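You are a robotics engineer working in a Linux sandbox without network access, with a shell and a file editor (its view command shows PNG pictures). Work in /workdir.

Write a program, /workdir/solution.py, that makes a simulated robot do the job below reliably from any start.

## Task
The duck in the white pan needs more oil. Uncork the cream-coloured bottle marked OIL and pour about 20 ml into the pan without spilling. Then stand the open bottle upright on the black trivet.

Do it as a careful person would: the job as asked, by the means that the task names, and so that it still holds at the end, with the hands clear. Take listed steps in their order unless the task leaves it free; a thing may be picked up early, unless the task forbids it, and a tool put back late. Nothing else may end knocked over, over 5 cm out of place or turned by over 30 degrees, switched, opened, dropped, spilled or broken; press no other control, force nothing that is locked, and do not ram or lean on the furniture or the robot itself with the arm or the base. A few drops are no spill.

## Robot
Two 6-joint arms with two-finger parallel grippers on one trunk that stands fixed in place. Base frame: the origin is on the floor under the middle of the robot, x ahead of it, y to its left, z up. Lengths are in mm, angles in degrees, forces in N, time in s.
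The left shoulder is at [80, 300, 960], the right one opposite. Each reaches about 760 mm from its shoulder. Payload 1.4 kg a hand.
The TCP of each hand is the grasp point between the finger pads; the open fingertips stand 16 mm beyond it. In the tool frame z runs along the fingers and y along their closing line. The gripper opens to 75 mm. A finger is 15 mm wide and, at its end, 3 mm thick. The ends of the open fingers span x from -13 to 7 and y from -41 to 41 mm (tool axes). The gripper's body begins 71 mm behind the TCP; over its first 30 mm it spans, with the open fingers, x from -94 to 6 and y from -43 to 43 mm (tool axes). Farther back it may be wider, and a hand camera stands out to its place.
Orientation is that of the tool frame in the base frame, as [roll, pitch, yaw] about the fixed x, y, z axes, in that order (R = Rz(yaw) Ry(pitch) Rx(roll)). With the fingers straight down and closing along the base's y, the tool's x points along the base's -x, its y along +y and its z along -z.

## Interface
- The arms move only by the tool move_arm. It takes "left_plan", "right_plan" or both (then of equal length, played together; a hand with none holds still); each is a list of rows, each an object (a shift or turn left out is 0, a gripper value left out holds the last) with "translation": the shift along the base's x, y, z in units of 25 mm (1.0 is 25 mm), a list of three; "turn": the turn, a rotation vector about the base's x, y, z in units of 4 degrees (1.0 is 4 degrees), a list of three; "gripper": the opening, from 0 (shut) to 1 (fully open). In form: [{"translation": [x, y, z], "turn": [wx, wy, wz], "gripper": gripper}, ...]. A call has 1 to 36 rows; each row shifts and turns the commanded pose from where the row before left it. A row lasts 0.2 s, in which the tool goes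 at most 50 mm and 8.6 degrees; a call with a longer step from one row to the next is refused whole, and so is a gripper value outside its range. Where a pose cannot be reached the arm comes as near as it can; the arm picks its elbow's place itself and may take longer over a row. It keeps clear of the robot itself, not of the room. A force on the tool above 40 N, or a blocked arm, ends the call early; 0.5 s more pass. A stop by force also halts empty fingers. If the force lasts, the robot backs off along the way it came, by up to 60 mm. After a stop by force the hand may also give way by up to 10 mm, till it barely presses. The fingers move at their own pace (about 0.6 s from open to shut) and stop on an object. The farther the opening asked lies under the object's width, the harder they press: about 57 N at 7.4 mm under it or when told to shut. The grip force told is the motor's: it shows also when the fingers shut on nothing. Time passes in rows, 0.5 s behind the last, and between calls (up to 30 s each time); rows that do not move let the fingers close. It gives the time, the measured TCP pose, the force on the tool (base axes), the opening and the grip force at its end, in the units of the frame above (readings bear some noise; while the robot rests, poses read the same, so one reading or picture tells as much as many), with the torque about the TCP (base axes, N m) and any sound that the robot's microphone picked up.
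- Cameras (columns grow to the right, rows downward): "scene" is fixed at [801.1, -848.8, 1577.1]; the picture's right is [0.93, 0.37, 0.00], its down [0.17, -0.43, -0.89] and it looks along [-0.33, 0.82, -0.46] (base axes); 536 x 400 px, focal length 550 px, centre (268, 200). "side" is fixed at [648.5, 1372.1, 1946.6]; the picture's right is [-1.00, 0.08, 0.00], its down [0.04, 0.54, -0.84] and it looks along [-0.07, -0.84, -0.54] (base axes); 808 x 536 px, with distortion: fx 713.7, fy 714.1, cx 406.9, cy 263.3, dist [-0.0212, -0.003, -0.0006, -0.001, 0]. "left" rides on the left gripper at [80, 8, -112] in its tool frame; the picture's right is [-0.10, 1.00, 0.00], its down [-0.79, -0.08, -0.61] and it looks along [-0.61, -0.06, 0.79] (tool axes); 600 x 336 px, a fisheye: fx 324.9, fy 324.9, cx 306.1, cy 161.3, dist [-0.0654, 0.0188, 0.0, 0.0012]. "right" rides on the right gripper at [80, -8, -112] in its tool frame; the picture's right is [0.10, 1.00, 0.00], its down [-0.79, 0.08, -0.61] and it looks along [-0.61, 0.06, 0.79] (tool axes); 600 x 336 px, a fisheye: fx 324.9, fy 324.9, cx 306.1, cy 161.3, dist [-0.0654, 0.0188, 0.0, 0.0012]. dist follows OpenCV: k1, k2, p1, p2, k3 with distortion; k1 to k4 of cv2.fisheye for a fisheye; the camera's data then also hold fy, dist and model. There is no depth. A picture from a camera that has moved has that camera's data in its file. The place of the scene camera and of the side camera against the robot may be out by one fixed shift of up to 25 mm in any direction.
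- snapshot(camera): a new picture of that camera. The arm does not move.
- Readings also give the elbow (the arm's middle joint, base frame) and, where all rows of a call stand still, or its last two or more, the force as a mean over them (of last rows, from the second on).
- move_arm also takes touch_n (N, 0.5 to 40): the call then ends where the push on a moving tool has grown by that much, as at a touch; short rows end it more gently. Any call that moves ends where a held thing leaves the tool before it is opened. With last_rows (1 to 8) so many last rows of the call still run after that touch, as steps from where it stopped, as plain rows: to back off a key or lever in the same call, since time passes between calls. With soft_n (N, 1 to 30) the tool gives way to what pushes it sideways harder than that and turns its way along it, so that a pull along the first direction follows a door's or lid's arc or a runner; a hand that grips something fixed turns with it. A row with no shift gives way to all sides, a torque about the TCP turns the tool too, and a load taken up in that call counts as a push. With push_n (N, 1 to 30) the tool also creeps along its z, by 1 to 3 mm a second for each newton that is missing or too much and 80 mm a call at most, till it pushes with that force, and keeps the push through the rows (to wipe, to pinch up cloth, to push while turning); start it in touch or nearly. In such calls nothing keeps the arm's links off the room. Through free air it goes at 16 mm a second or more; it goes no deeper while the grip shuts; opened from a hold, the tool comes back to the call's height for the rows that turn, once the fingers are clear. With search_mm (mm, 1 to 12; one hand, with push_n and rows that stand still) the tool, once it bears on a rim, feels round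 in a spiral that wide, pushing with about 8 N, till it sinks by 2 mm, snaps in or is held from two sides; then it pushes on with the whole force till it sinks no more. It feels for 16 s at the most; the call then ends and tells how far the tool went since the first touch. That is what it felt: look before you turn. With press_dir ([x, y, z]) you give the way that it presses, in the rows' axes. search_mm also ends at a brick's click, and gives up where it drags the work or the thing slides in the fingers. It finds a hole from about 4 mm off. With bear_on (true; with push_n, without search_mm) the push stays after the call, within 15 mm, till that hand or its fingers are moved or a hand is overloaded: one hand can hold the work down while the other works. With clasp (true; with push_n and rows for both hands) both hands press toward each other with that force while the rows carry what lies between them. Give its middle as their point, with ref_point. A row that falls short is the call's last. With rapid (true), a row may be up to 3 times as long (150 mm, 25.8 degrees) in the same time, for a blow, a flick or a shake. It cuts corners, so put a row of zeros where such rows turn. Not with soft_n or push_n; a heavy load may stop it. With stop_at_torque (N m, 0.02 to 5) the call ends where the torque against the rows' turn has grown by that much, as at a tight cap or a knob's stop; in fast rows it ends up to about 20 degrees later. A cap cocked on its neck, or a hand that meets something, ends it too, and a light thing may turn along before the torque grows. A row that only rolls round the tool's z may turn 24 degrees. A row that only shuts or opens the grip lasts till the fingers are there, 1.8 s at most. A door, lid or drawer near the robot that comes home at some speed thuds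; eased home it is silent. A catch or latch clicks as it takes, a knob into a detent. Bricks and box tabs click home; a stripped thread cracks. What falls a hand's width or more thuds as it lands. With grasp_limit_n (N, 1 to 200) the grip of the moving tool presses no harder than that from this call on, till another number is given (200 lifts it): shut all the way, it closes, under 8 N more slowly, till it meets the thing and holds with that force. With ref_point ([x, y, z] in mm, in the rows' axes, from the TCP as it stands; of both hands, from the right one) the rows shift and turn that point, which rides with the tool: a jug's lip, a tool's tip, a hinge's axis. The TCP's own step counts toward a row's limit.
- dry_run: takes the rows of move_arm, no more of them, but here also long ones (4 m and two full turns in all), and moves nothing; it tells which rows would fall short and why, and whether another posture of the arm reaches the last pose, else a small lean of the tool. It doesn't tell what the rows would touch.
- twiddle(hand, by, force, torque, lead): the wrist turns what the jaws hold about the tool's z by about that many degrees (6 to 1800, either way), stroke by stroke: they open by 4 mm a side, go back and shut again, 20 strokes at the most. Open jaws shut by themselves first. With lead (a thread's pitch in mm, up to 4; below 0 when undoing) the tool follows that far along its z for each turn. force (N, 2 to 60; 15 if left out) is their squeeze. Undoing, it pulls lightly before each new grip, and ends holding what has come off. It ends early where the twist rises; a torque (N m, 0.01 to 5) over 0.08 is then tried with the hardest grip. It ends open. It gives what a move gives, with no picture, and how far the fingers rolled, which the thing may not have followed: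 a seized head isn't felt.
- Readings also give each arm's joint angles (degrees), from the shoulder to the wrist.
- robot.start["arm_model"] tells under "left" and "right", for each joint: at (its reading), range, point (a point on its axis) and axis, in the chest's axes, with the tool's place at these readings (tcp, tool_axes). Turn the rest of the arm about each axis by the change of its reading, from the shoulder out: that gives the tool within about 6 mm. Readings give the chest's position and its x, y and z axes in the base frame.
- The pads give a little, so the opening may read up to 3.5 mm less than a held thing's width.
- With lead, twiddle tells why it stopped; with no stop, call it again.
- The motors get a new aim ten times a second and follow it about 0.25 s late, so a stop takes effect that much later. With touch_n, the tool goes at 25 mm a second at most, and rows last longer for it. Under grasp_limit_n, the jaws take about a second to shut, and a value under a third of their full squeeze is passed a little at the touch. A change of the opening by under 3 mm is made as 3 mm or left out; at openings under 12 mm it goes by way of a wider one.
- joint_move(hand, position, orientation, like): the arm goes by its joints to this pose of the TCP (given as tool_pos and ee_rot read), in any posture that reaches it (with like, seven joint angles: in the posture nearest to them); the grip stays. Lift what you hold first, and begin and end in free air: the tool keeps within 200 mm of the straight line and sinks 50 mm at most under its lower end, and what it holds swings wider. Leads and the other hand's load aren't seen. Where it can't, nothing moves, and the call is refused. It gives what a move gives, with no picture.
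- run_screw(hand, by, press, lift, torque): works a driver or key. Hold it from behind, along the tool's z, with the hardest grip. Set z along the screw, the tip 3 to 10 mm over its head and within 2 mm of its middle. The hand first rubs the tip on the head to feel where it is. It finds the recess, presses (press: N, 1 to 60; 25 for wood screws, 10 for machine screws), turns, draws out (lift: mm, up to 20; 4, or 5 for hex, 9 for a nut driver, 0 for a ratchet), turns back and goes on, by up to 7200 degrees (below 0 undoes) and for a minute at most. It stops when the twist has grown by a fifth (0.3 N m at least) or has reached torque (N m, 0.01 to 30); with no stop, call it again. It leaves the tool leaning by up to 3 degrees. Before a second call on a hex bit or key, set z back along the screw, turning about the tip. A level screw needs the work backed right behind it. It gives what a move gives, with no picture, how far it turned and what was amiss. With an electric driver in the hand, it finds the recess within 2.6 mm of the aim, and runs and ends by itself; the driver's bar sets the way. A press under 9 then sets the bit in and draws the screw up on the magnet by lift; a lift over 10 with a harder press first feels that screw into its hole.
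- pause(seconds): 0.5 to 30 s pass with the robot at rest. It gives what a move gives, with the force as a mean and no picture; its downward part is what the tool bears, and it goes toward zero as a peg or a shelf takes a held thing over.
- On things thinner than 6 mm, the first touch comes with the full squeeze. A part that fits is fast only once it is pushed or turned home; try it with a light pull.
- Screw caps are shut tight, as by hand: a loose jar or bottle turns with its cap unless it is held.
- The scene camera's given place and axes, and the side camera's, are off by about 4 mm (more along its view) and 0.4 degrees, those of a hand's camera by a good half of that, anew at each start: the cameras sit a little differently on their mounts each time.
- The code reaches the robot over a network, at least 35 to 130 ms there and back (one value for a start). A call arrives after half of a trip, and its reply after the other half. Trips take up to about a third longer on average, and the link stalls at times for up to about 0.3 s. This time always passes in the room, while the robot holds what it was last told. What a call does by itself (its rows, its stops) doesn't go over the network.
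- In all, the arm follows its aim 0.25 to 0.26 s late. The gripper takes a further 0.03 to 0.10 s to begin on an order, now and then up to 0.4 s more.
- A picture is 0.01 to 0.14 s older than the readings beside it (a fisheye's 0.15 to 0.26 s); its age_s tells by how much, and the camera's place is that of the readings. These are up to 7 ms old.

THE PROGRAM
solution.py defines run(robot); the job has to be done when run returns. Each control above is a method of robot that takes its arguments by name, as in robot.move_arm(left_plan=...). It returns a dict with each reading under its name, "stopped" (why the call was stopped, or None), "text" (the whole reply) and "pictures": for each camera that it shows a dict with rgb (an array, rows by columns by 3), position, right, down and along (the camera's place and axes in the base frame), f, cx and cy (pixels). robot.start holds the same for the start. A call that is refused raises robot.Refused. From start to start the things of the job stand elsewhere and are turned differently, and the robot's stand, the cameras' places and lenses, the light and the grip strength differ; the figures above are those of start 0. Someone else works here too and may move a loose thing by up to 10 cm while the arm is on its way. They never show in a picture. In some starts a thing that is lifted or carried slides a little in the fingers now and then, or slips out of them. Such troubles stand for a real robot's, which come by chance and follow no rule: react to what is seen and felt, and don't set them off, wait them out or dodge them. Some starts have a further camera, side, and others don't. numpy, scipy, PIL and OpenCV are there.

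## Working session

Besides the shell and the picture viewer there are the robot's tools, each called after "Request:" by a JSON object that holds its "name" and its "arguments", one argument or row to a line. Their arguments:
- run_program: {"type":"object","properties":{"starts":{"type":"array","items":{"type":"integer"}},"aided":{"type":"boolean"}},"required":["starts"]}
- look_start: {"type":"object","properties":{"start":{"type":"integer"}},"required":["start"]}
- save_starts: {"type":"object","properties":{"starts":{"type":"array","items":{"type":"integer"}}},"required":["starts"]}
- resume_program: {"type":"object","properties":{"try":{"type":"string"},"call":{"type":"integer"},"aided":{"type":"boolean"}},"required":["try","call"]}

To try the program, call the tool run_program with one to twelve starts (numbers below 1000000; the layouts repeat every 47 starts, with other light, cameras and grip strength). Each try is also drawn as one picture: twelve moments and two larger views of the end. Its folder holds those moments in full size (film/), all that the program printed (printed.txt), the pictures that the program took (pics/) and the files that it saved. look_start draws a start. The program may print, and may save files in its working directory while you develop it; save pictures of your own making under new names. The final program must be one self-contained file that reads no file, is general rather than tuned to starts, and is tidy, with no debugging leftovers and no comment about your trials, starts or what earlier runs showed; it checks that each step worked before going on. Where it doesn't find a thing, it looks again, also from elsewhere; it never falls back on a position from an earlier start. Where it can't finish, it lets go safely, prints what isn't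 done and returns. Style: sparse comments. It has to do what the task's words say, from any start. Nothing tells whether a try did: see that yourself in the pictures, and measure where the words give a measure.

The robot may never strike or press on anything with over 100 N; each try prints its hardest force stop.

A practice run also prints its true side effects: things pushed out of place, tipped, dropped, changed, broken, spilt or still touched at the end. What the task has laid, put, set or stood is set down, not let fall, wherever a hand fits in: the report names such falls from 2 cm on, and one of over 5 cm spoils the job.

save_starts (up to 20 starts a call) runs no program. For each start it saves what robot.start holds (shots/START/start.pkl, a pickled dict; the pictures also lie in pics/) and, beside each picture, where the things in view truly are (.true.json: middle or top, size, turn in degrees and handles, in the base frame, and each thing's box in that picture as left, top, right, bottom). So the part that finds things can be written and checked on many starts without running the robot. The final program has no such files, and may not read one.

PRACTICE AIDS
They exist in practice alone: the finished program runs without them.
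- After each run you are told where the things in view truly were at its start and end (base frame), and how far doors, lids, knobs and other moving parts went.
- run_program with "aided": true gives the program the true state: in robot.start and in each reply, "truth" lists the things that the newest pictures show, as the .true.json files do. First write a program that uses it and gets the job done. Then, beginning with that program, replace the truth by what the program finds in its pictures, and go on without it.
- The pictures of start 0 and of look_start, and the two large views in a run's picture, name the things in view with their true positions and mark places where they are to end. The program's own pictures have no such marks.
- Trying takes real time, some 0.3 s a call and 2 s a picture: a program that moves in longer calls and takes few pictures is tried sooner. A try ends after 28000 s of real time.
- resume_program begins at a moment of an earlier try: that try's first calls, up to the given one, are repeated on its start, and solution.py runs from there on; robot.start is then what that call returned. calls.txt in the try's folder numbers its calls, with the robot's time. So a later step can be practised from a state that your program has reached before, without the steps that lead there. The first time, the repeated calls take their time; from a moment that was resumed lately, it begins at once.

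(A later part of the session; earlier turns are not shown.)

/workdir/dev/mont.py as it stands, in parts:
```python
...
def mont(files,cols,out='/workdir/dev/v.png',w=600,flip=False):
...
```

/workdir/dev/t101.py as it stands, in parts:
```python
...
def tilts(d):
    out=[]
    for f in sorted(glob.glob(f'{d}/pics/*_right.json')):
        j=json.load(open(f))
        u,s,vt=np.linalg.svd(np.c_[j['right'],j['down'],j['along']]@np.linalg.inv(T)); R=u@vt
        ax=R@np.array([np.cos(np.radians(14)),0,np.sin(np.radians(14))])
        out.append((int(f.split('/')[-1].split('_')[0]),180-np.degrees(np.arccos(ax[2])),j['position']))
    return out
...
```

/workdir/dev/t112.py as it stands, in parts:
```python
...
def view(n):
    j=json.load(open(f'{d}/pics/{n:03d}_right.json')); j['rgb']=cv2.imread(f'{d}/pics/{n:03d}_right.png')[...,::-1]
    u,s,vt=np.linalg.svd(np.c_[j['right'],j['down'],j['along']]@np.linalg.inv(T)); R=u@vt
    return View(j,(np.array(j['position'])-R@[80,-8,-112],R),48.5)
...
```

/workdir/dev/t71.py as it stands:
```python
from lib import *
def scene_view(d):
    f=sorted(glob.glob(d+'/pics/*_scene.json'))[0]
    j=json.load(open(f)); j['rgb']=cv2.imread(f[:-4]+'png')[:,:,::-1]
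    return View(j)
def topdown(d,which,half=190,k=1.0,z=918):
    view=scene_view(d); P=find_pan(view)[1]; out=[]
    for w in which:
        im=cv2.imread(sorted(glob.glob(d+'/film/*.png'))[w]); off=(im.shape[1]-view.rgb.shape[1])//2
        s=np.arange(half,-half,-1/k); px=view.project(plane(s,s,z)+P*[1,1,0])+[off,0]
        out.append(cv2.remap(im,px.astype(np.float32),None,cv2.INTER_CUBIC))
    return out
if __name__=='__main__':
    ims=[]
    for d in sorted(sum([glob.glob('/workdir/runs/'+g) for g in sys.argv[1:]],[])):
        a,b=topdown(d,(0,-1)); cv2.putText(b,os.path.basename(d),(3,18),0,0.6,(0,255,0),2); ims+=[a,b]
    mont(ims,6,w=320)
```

View /workdir/runs/135_start1409/film.png

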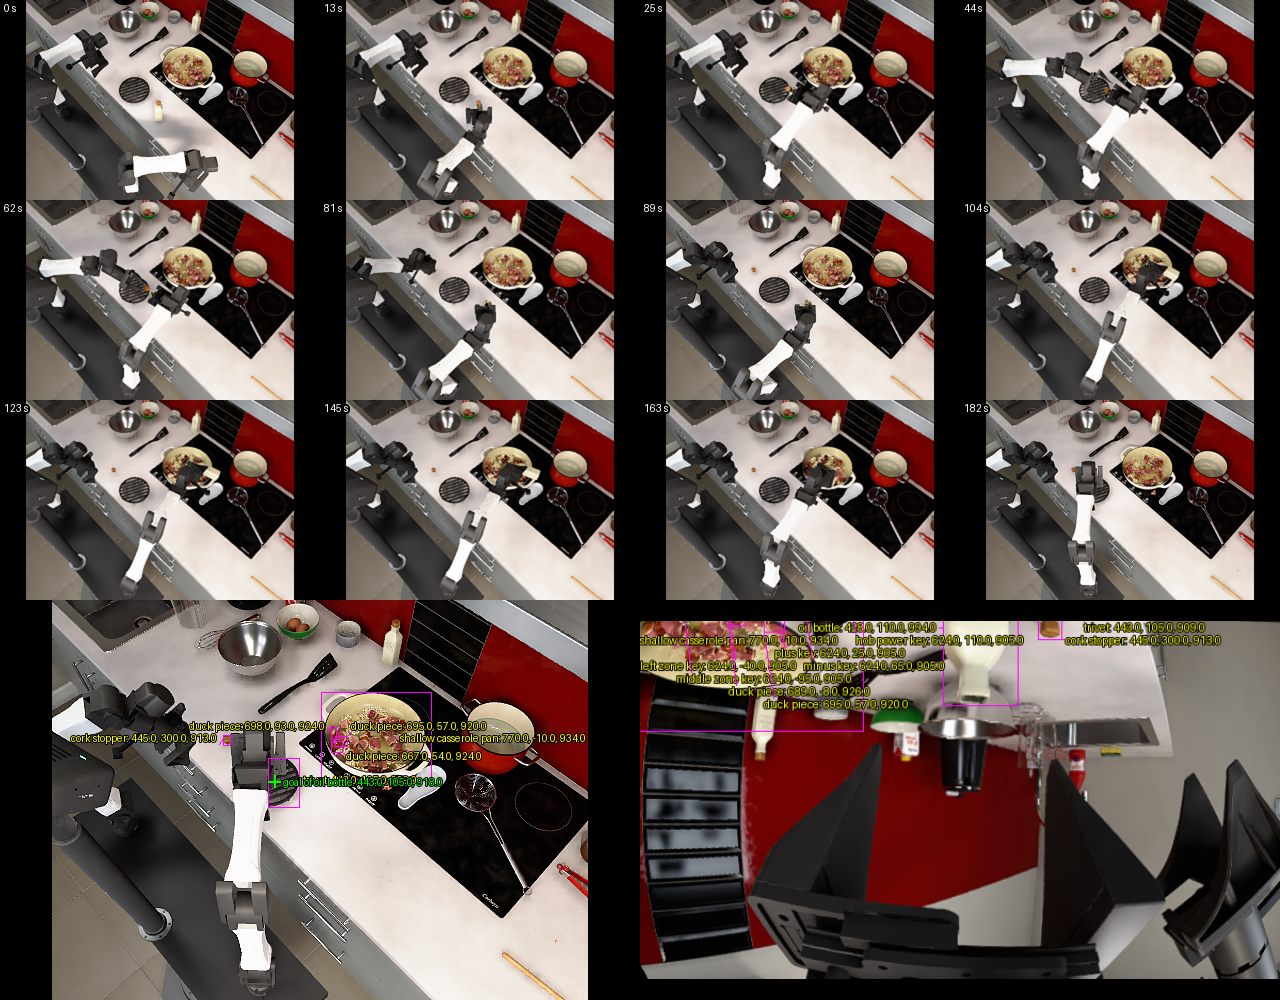

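View /workdir/dev/v88.png

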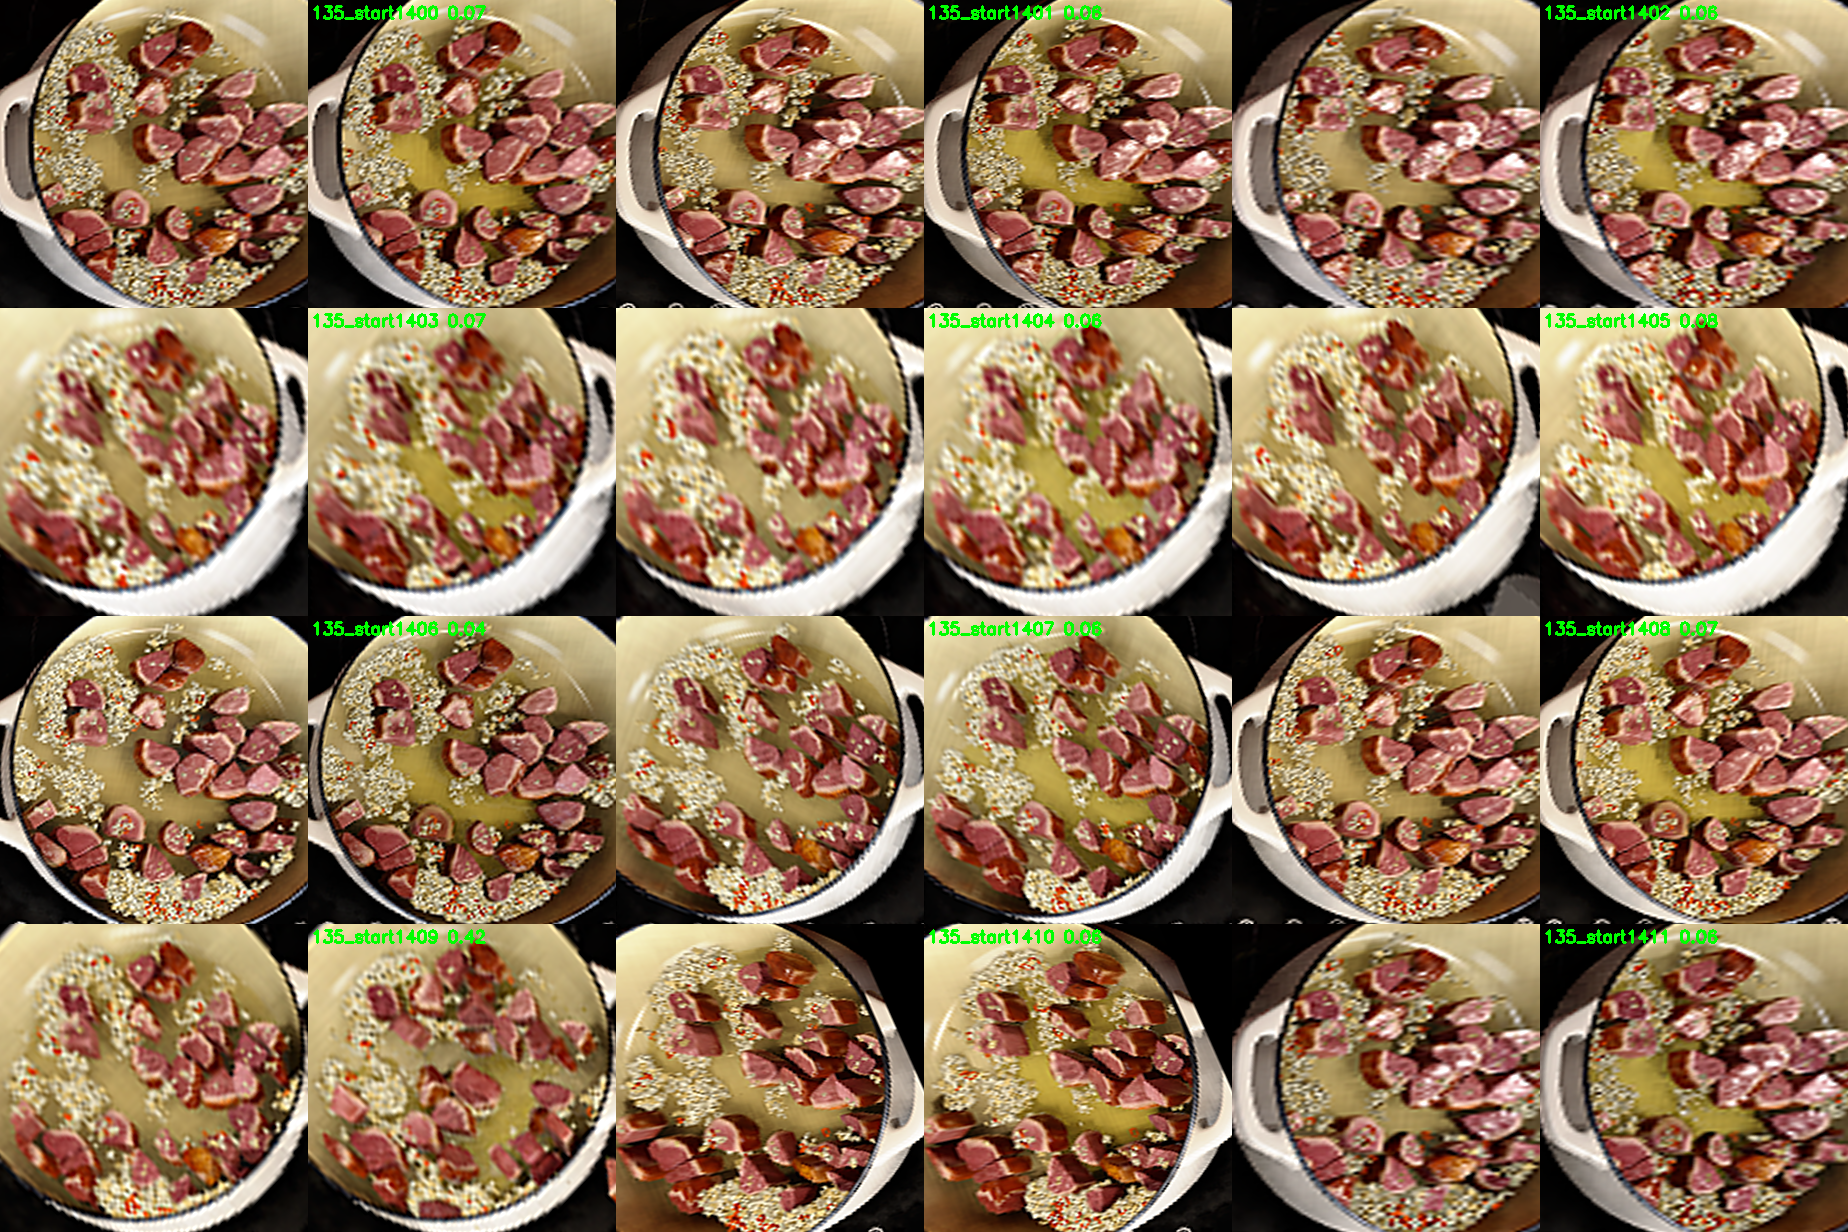

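View /workdir/dev/v76.png

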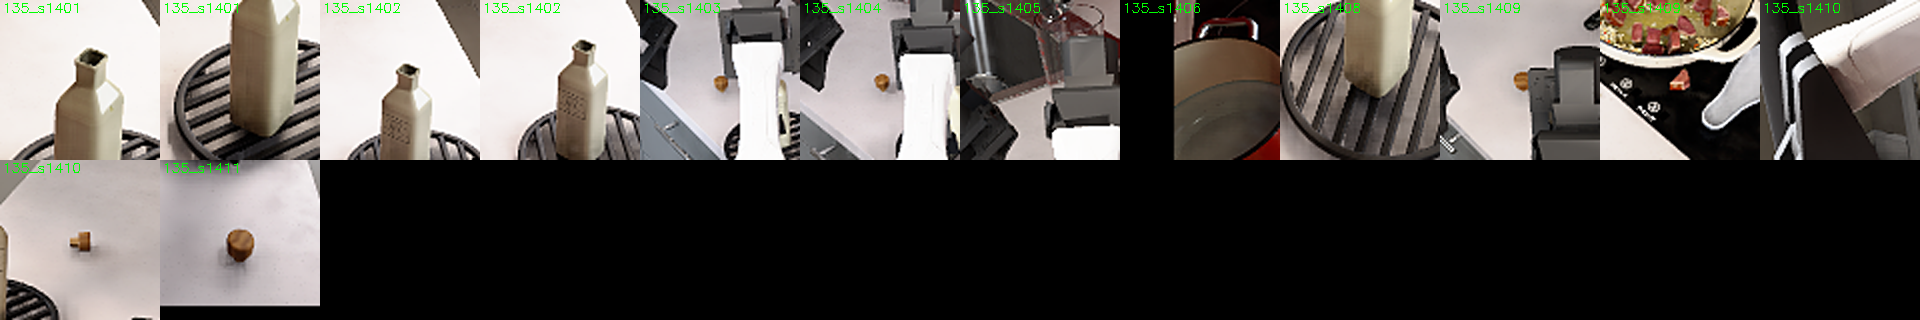

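```bash
cd /workdir; cat dev/t88.py; cat dev/t76.py; ls runs/135_start1410 runs/135_start1410/film; ls runs/135_start1410/pics | wc -l; cat dev/dump2.py; cat build.sh; ls dev/*.py | grep -i -E 'dump|empty'
```

```text
from lib import *
from t71 import topdown
def changed(d):
    a,b=[cv2.GaussianBlur(x.astype(np.float32),(0,0),2) for x in topdown(d,(0,-1),half=110)]
    f=lambda x:(np.log(x[...,2]+10)-np.log(x[...,1]+10)); return np.mean(np.abs(f(a)-f(b)-np.median(f(a)-f(b)))>0.15)
if __name__=='__main__':
    ims=[]
    for d in sorted(sum([glob.glob('/workdir/runs/'+g) for g in sys.argv[1:]],[])):
        a,b=topdown(d,(0,-1),half=140,k=1.1); cv2.putText(b,os.path.basename(d)+' %.2f'%changed(d),(3,18),0,0.55,(0,255,0),2); ims+=[a,b]
    mont(ims,6,w=308)
from lib import *
from t71 import scene_view
from multiprocessing import Pool
def pink(im):
    b,g,r=[cv2.GaussianBlur(im[...,i].astype(np.float32),(0,0),0.7) for i in range(3)]
    return (r>1.3*g)&(r>1.2*b)&(r>60)
def one(d):
    src=open(d+'/solution.py').read()
    if 'def dump' in src or 'Job.pour=' in src or 'def dose' not in src or not glob.glob(d+'/pics/*_scene.json'): return None
    view=scene_view(d); P=find_pan(view)[1]; F=sorted(glob.glob(d+'/film/*.png'))
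    a,b=cv2.imread(F[0]),cv2.imread(F[-1]); off=(a.shape[1]-view.rgb.shape[1])//2
    old=pink(a)
    for f in F[1:4]: old|=pink(cv2.imread(f))
    new=(pink(b)&~(cv2.dilate(old.astype(np.uint8),np.ones((5,5)))>0)).astype(np.uint8)
    ring=np.array([P+152*level(t) for t in range(0,360,10)]); m=np.zeros_like(new)
    cv2.fillPoly(m,[(view.project(ring)+[off,0]).astype(np.int32)],1); new[m>0]=0
    n,l,st,c=cv2.connectedComponentsWithStats(new); out=[]
    for i in range(1,n):
        if st[i,4]>=8:
            x,y=c[i].astype(int); im=cv2.copyMakeBorder(b,40,40,40,40,0)[y:y+80,x:x+80]; im=cv2.resize(im,(160,160),interpolation=cv2.INTER_CUBIC)
            cv2.putText(im,os.path.basename(d).replace('start','s'),(2,12),0,0.45,(0,255,0),1); out.append(im)
    return out
if __name__=='__main__':
    D=sorted(sum([glob.glob('/workdir/runs/'+g) for g in sys.argv[1:]],[]))
    with Pool(2) as p: R=p.map(one,D)
    print('pours',sum(r is not None for r in R),'blobs',sum(len(r) for r in R if r))
    ims=[i for r in R if r for i in r[:2]]
    if ims: mont(ims,12,w=160)
runs/135_start1410:
calls.txt
film
film.png
pics
printed.txt
solution.py

runs/135_start1410/film:
00_0s.png
01_13s.png
02_30s.png
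03_47s.png
04_65s.png
05_84s.png
06_97s.png
07_113s.png
08_133s.png
09_156s.png
10_186s.png
11_207s.png
390


# ---- development only: empty the bottle on the counter, to measure what was left
def dump(self):
    arms=self.arms; robot=arms.robot
    def axes(): return arms.pose('right')[1]
    def move(shift=(0,0,0),turn=(0,0,0),n=2):
        row={'translation':(np.array(shift)/25/n).tolist(),'turn':(np.array(turn)/4/n).tolist()}
        arms.reading=x=robot.move_arm(right_plan=[row]*n+[{'translation':[0,0,0]}])
        if x['stopped']: print(x['stopped'])
    p=lambda:arms.pose('right')[0]
    move((0,0,max(0,1130-p()[2])),n=3)
    move(np.array([500,-230,1120])-p(),n=12)
    move(turn=-85*axes()[:,2],n=14); move((0,0,1010-p()[2]),n=5)
    for i in range(3): move(turn=-15*axes()[:,2],n=8)
    arms.wait(7); print('gap',arms.gap('right'),'grip %.0f'%inverse(self.held)[0][2],'dumped at %.0f'%self.tilt(),'tilts',np.round(TILTS[-4:],2))
    move((0,0,100),n=4); move(turn=130*axes()[:,2],n=20)
TILTS=[]
_roll=Job.roll
def roll(self,angle):
    r=_roll(self,angle); TILTS.append(self.tilt())
    if not r: print('stop at tilt %.1f, height %.0f'%(self.tilt(),self.arms.pose('right')[0][2]-self.rim[2]))
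    return r
Job.roll=roll
Job.stand_on_trivet=dump
#!/bin/bash
cd /workdir; cat parts/*.py "$@" > solution.py; python -c "exec(open('solution.py').read())"
dev/dump.py
dev/dump2.py
dev/dump3.py
dev/p_dump.py
```

```bash
cd /workdir; cat dev/t101.py; d=runs/135_start1409; sed -n '84,100p;262,282p' $d/calls.txt | cut -c1-230; ls $d/pics/*.png | tail -30
```

```text
import numpy as np,sys,glob,json
T=np.c_[[0.10,1,0],[-0.79,0.08,-0.61],[-0.61,0.06,0.79]]
def tilts(d):
    out=[]
    for f in sorted(glob.glob(f'{d}/pics/*_right.json')):
        j=json.load(open(f))
        u,s,vt=np.linalg.svd(np.c_[j['right'],j['down'],j['along']]@np.linalg.inv(T)); R=u@vt
        ax=R@np.array([np.cos(np.radians(14)),0,np.sin(np.radians(14))])
        out.append((int(f.split('/')[-1].split('_')[0]),180-np.degrees(np.arccos(ax[2])),j['position']))
    return out
if __name__=='__main__':
  for d in sorted(glob.glob('/workdir/runs/'+sys.argv[1])):
    o=[x for x in tilts(d) if 66<x[1]<125 and x[2][0]>520]
    jumps=[(b[0],round(a[1],1),round(b[1],1)) for a,b in zip(o,o[1:]) if b[1]-a[1]>2.5 and b[0]-a[0]<6]
    sags=sum(1 for a,b in zip(o,o[1:]) if a[2][2]-b[2][2]>4 and b[0]-a[0]<6 and abs(b[1]-a[1])<2 and abs(a[2][1]-b[2][1])<3)
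    if o: print(d.split('/')[-1],'first',round(o[0][1],1),'max',round(max(x[1] for x in o),1),'jumps',jumps,'sags',sags)
84 104.8 s snapshot
85 105.0 s snapshot
86 106.2 s move_arm
87 106.2 s snapshot
88 106.4 s snapshot
89 106.5 s snapshot
90 106.7 s snapshot
91 106.8 s snapshot
92 108.0 s move_arm
93 108.1 s snapshot
94 108.2 s snapshot
95 108.3 s snapshot
96 108.5 s snapshot
97 108.6 s snapshot
98 109.8 s move_arm
99 109.9 s snapshot
100 110.0 s snapshot
262 163.0 s snapshot
263 163.3 s snapshot
264 166.0 s move_arm
265 166.1 s snapshot
266 168.1 s move_arm
267 169.1 s move_arm
268 169.1 s snapshot
269 170.5 s move_arm
270 171.2 s move_arm
271 172.1 s move_arm
272 172.9 s move_arm
273 173.6 s move_arm
274 174.4 s move_arm
275 174.5 s snapshot
276 175.8 s move_arm
277 176.9 s move_arm
278 178.5 s move_arm
279 180.1 s move_arm
280 181.5 s move_arm
281 181.5 s snapshot
282 182.1 s snapshot
runs/135_start1409/pics/255_right.png
runs/135_start1409/pics/256_right.png
runs/135_start1409/pics/257_right.png
runs/135_start1409/pics/259_right.png
runs/135_start1409/pics/260_right.png
runs/135_start1409/pics/261_right.png
runs/135_start1409/pics/262_right.png
runs/135_start1409/pics/264_right.png
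runs/135_start1409/pics/266_right.png
runs/135_start1409/pics/267_right.png
runs/135_start1409/pics/268_right.png
runs/135_start1409/pics/269_right.png
runs/135_start1409/pics/270_right.png
runs/135_start1409/pics/272_right.png
runs/135_start1409/pics/273_right.png
runs/135_start1409/pics/274_right.png
runs/135_start1409/pics/275_right.png
runs/135_start1409/pics/276_right.png
runs/135_start1409/pics/278_right.png
runs/135_start1409/pics/279_right.png
runs/135_start1409/pics/280_right.png
runs/135_start1409/pics/281_right.png
runs/135_start1409/pics/282_right.png
runs/135_start1409/pics/286_right.png
runs/135_start1409/pics/287_left.png
runs/135_start1409/pics/289_right.png
runs/135_start1409/pics/292_left.png
runs/135_start1409/pics/300_left.png
runs/135_start1409/pics/307_left.png
runs/135_start1409/pics/308_right.png
```

```bash
cd /workdir/dev; cat > t135.py <<'E'
from lib import *
from t101 import tilts
d='/workdir/runs/135_start1409'
o=[x for x in tilts(d) if x[0]>=235]
for x in o[::2]: print(x[0],round(x[1],1),np.round(x[2]))
pick=[x for x in o if 245<=x[0]<=330]
pick=[pick[i] for i in np.linspace(0,len(pick)-1,12).astype(int)]
ims=[]
for n,t,p in pick:
    im=cv2.imread(f'{d}/pics/{n:03d}_right.png'); cv2.putText(im,'%d tilt %.0f'%(n,t),(5,22),0,0.7,(0,255,0),2); ims.append(im)
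mont(ims,3,w=600)
E
python t135.py; ls /workdir/runs/135_start1409/pics/*.png | wc -l; ls /workdir/runs/135_start1409/pics/*_scene.png /workdir/runs/135_start1409/pics/*_side.png
```

```text
235 78.4 [ 668. -243. 1057.]
237 78.4 [ 668. -243. 1057.]
239 78.4 [ 668. -243. 1057.]
242 78.7 [ 668. -243. 1056.]
244 78.7 [ 668. -243. 1056.]
247 79.3 [ 668. -243. 1058.]
249 79.3 [ 668. -243. 1058.]
251 79.3 [ 668. -243. 1058.]
254 79.7 [ 668. -243. 1059.]
256 79.7 [ 668. -243. 1059.]
259 80.2 [ 669. -243. 1060.]
261 80.2 [ 669. -243. 1060.]
264 80.2 [ 669. -243. 1060.]
267 80.5 [ 669. -243. 1060.]
269 80.5 [ 669. -243. 1060.]
272 81.1 [ 670. -243. 1062.]
274 81.1 [ 670. -243. 1061.]
276 81.1 [ 670. -243. 1061.]
279 85.3 [ 672. -243. 1066.]
281 85.3 [ 672. -243. 1065.]
286 1.7 [ 481. -181. 1112.]
308 27.3 [ 301.  -73. 1137.]
183
/workdir/runs/135_start1409/pics/000_scene.png
/workdir/runs/135_start1409/pics/000_side.png
/workdir/runs/135_start1409/pics/002_scene.png
/workdir/runs/135_start1409/pics/003_side.png
/workdir/runs/135_start1409/pics/081_scene.png
/workdir/runs/135_start1409/pics/082_side.png
/workdir/runs/135_start1409/pics/085_scene.png
/workdir/runs/135_start1409/pics/086_side.png
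```

View /workdir/dev/v.png

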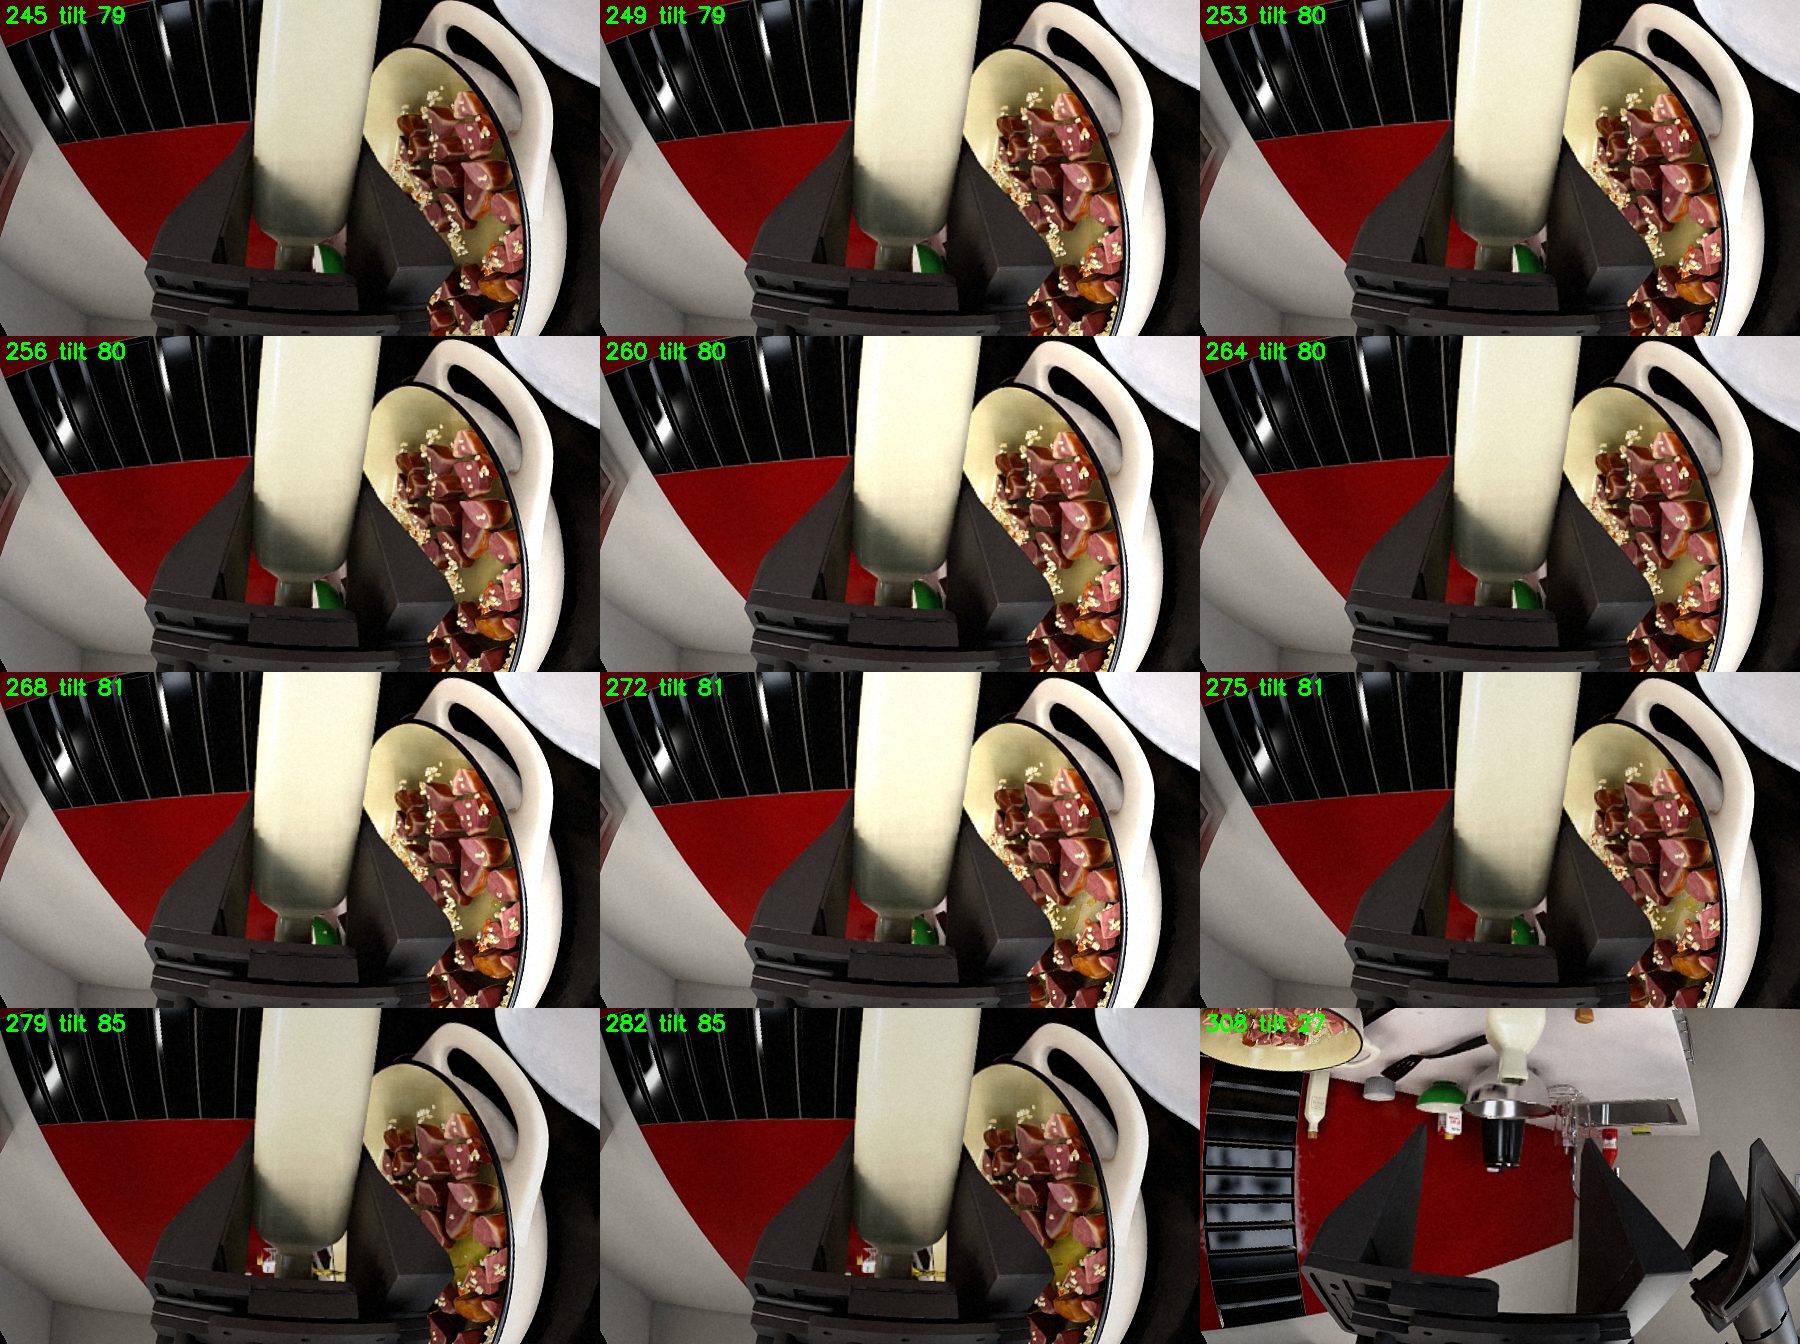

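```bash
cd /workdir/dev; cat > t136.py <<'E'
from lib import *
d='/workdir/runs/135_start1409'
ims=[]
for n in ['286_right','289_right','287_left','292_left','300_left','307_left']:
    im=cv2.imread(f'{d}/pics/{n}.png'); cv2.putText(im,n,(5,22),0,0.7,(0,255,0),2); ims.append(im)
mont(ims,3,w=600)
E
python t136.py; cd ..; cmp solution.py dev/solution_129.py && cmp solution.py runs/135_start1411/solution.py && echo clean; grep -n -E 'open\(|truth|pickle|imwrite|dump' solution.py; grep -n 'print(' solution.py
```

```text
clean
416:def measure_open(view, guess):
729:        score, pose = measure_open(view, guess)
1090:        score, seen = measure_open(view, bottle)
941:            print("The cork has slipped out of the hand.")
1162:        print("Not done: %s (%s)." % (", ".join(name for name, _ in steps), trouble))
1166:            print("The hands could not be emptied (%s)." % trouble)
```

View /workdir/dev/v.png

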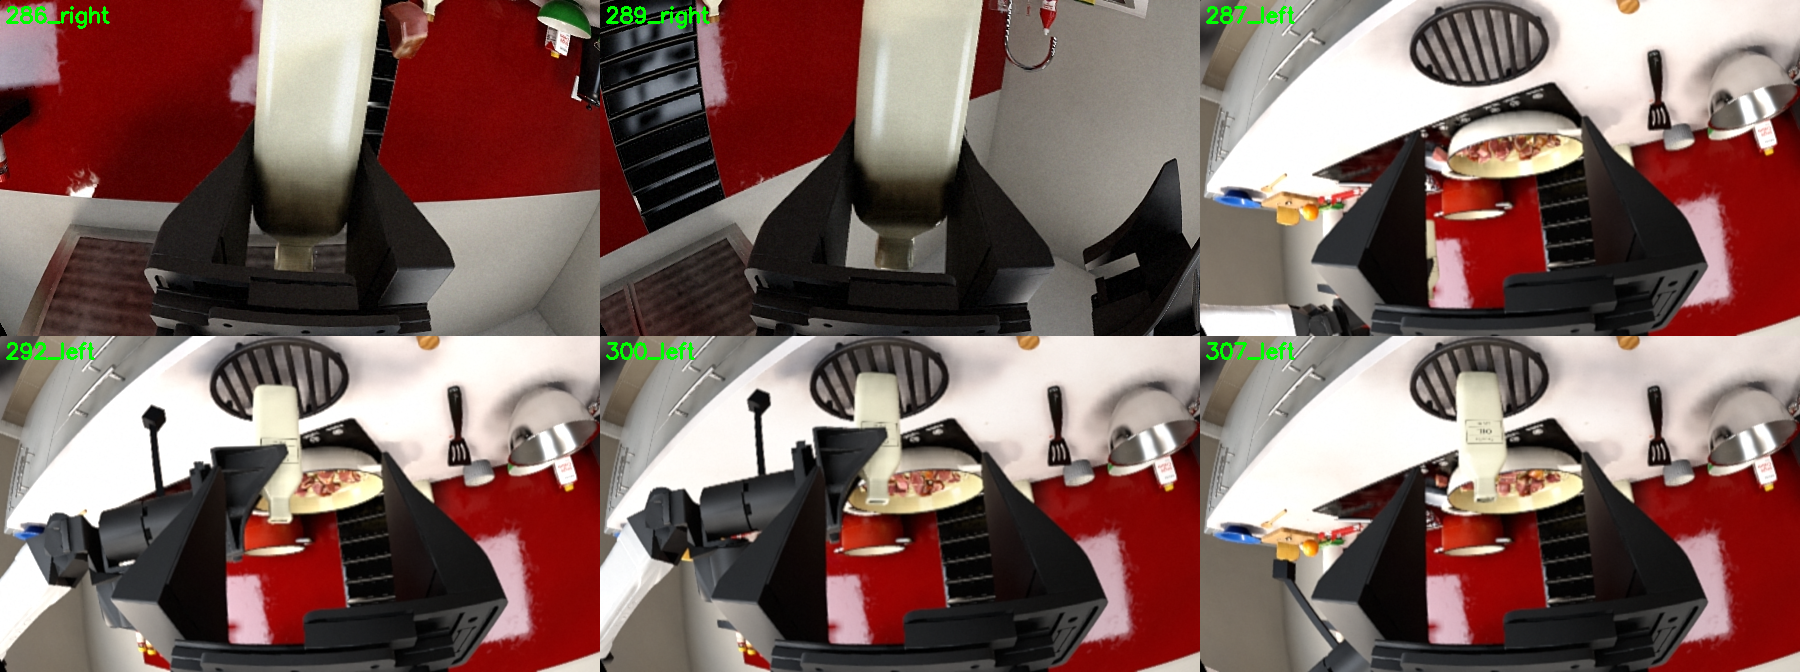

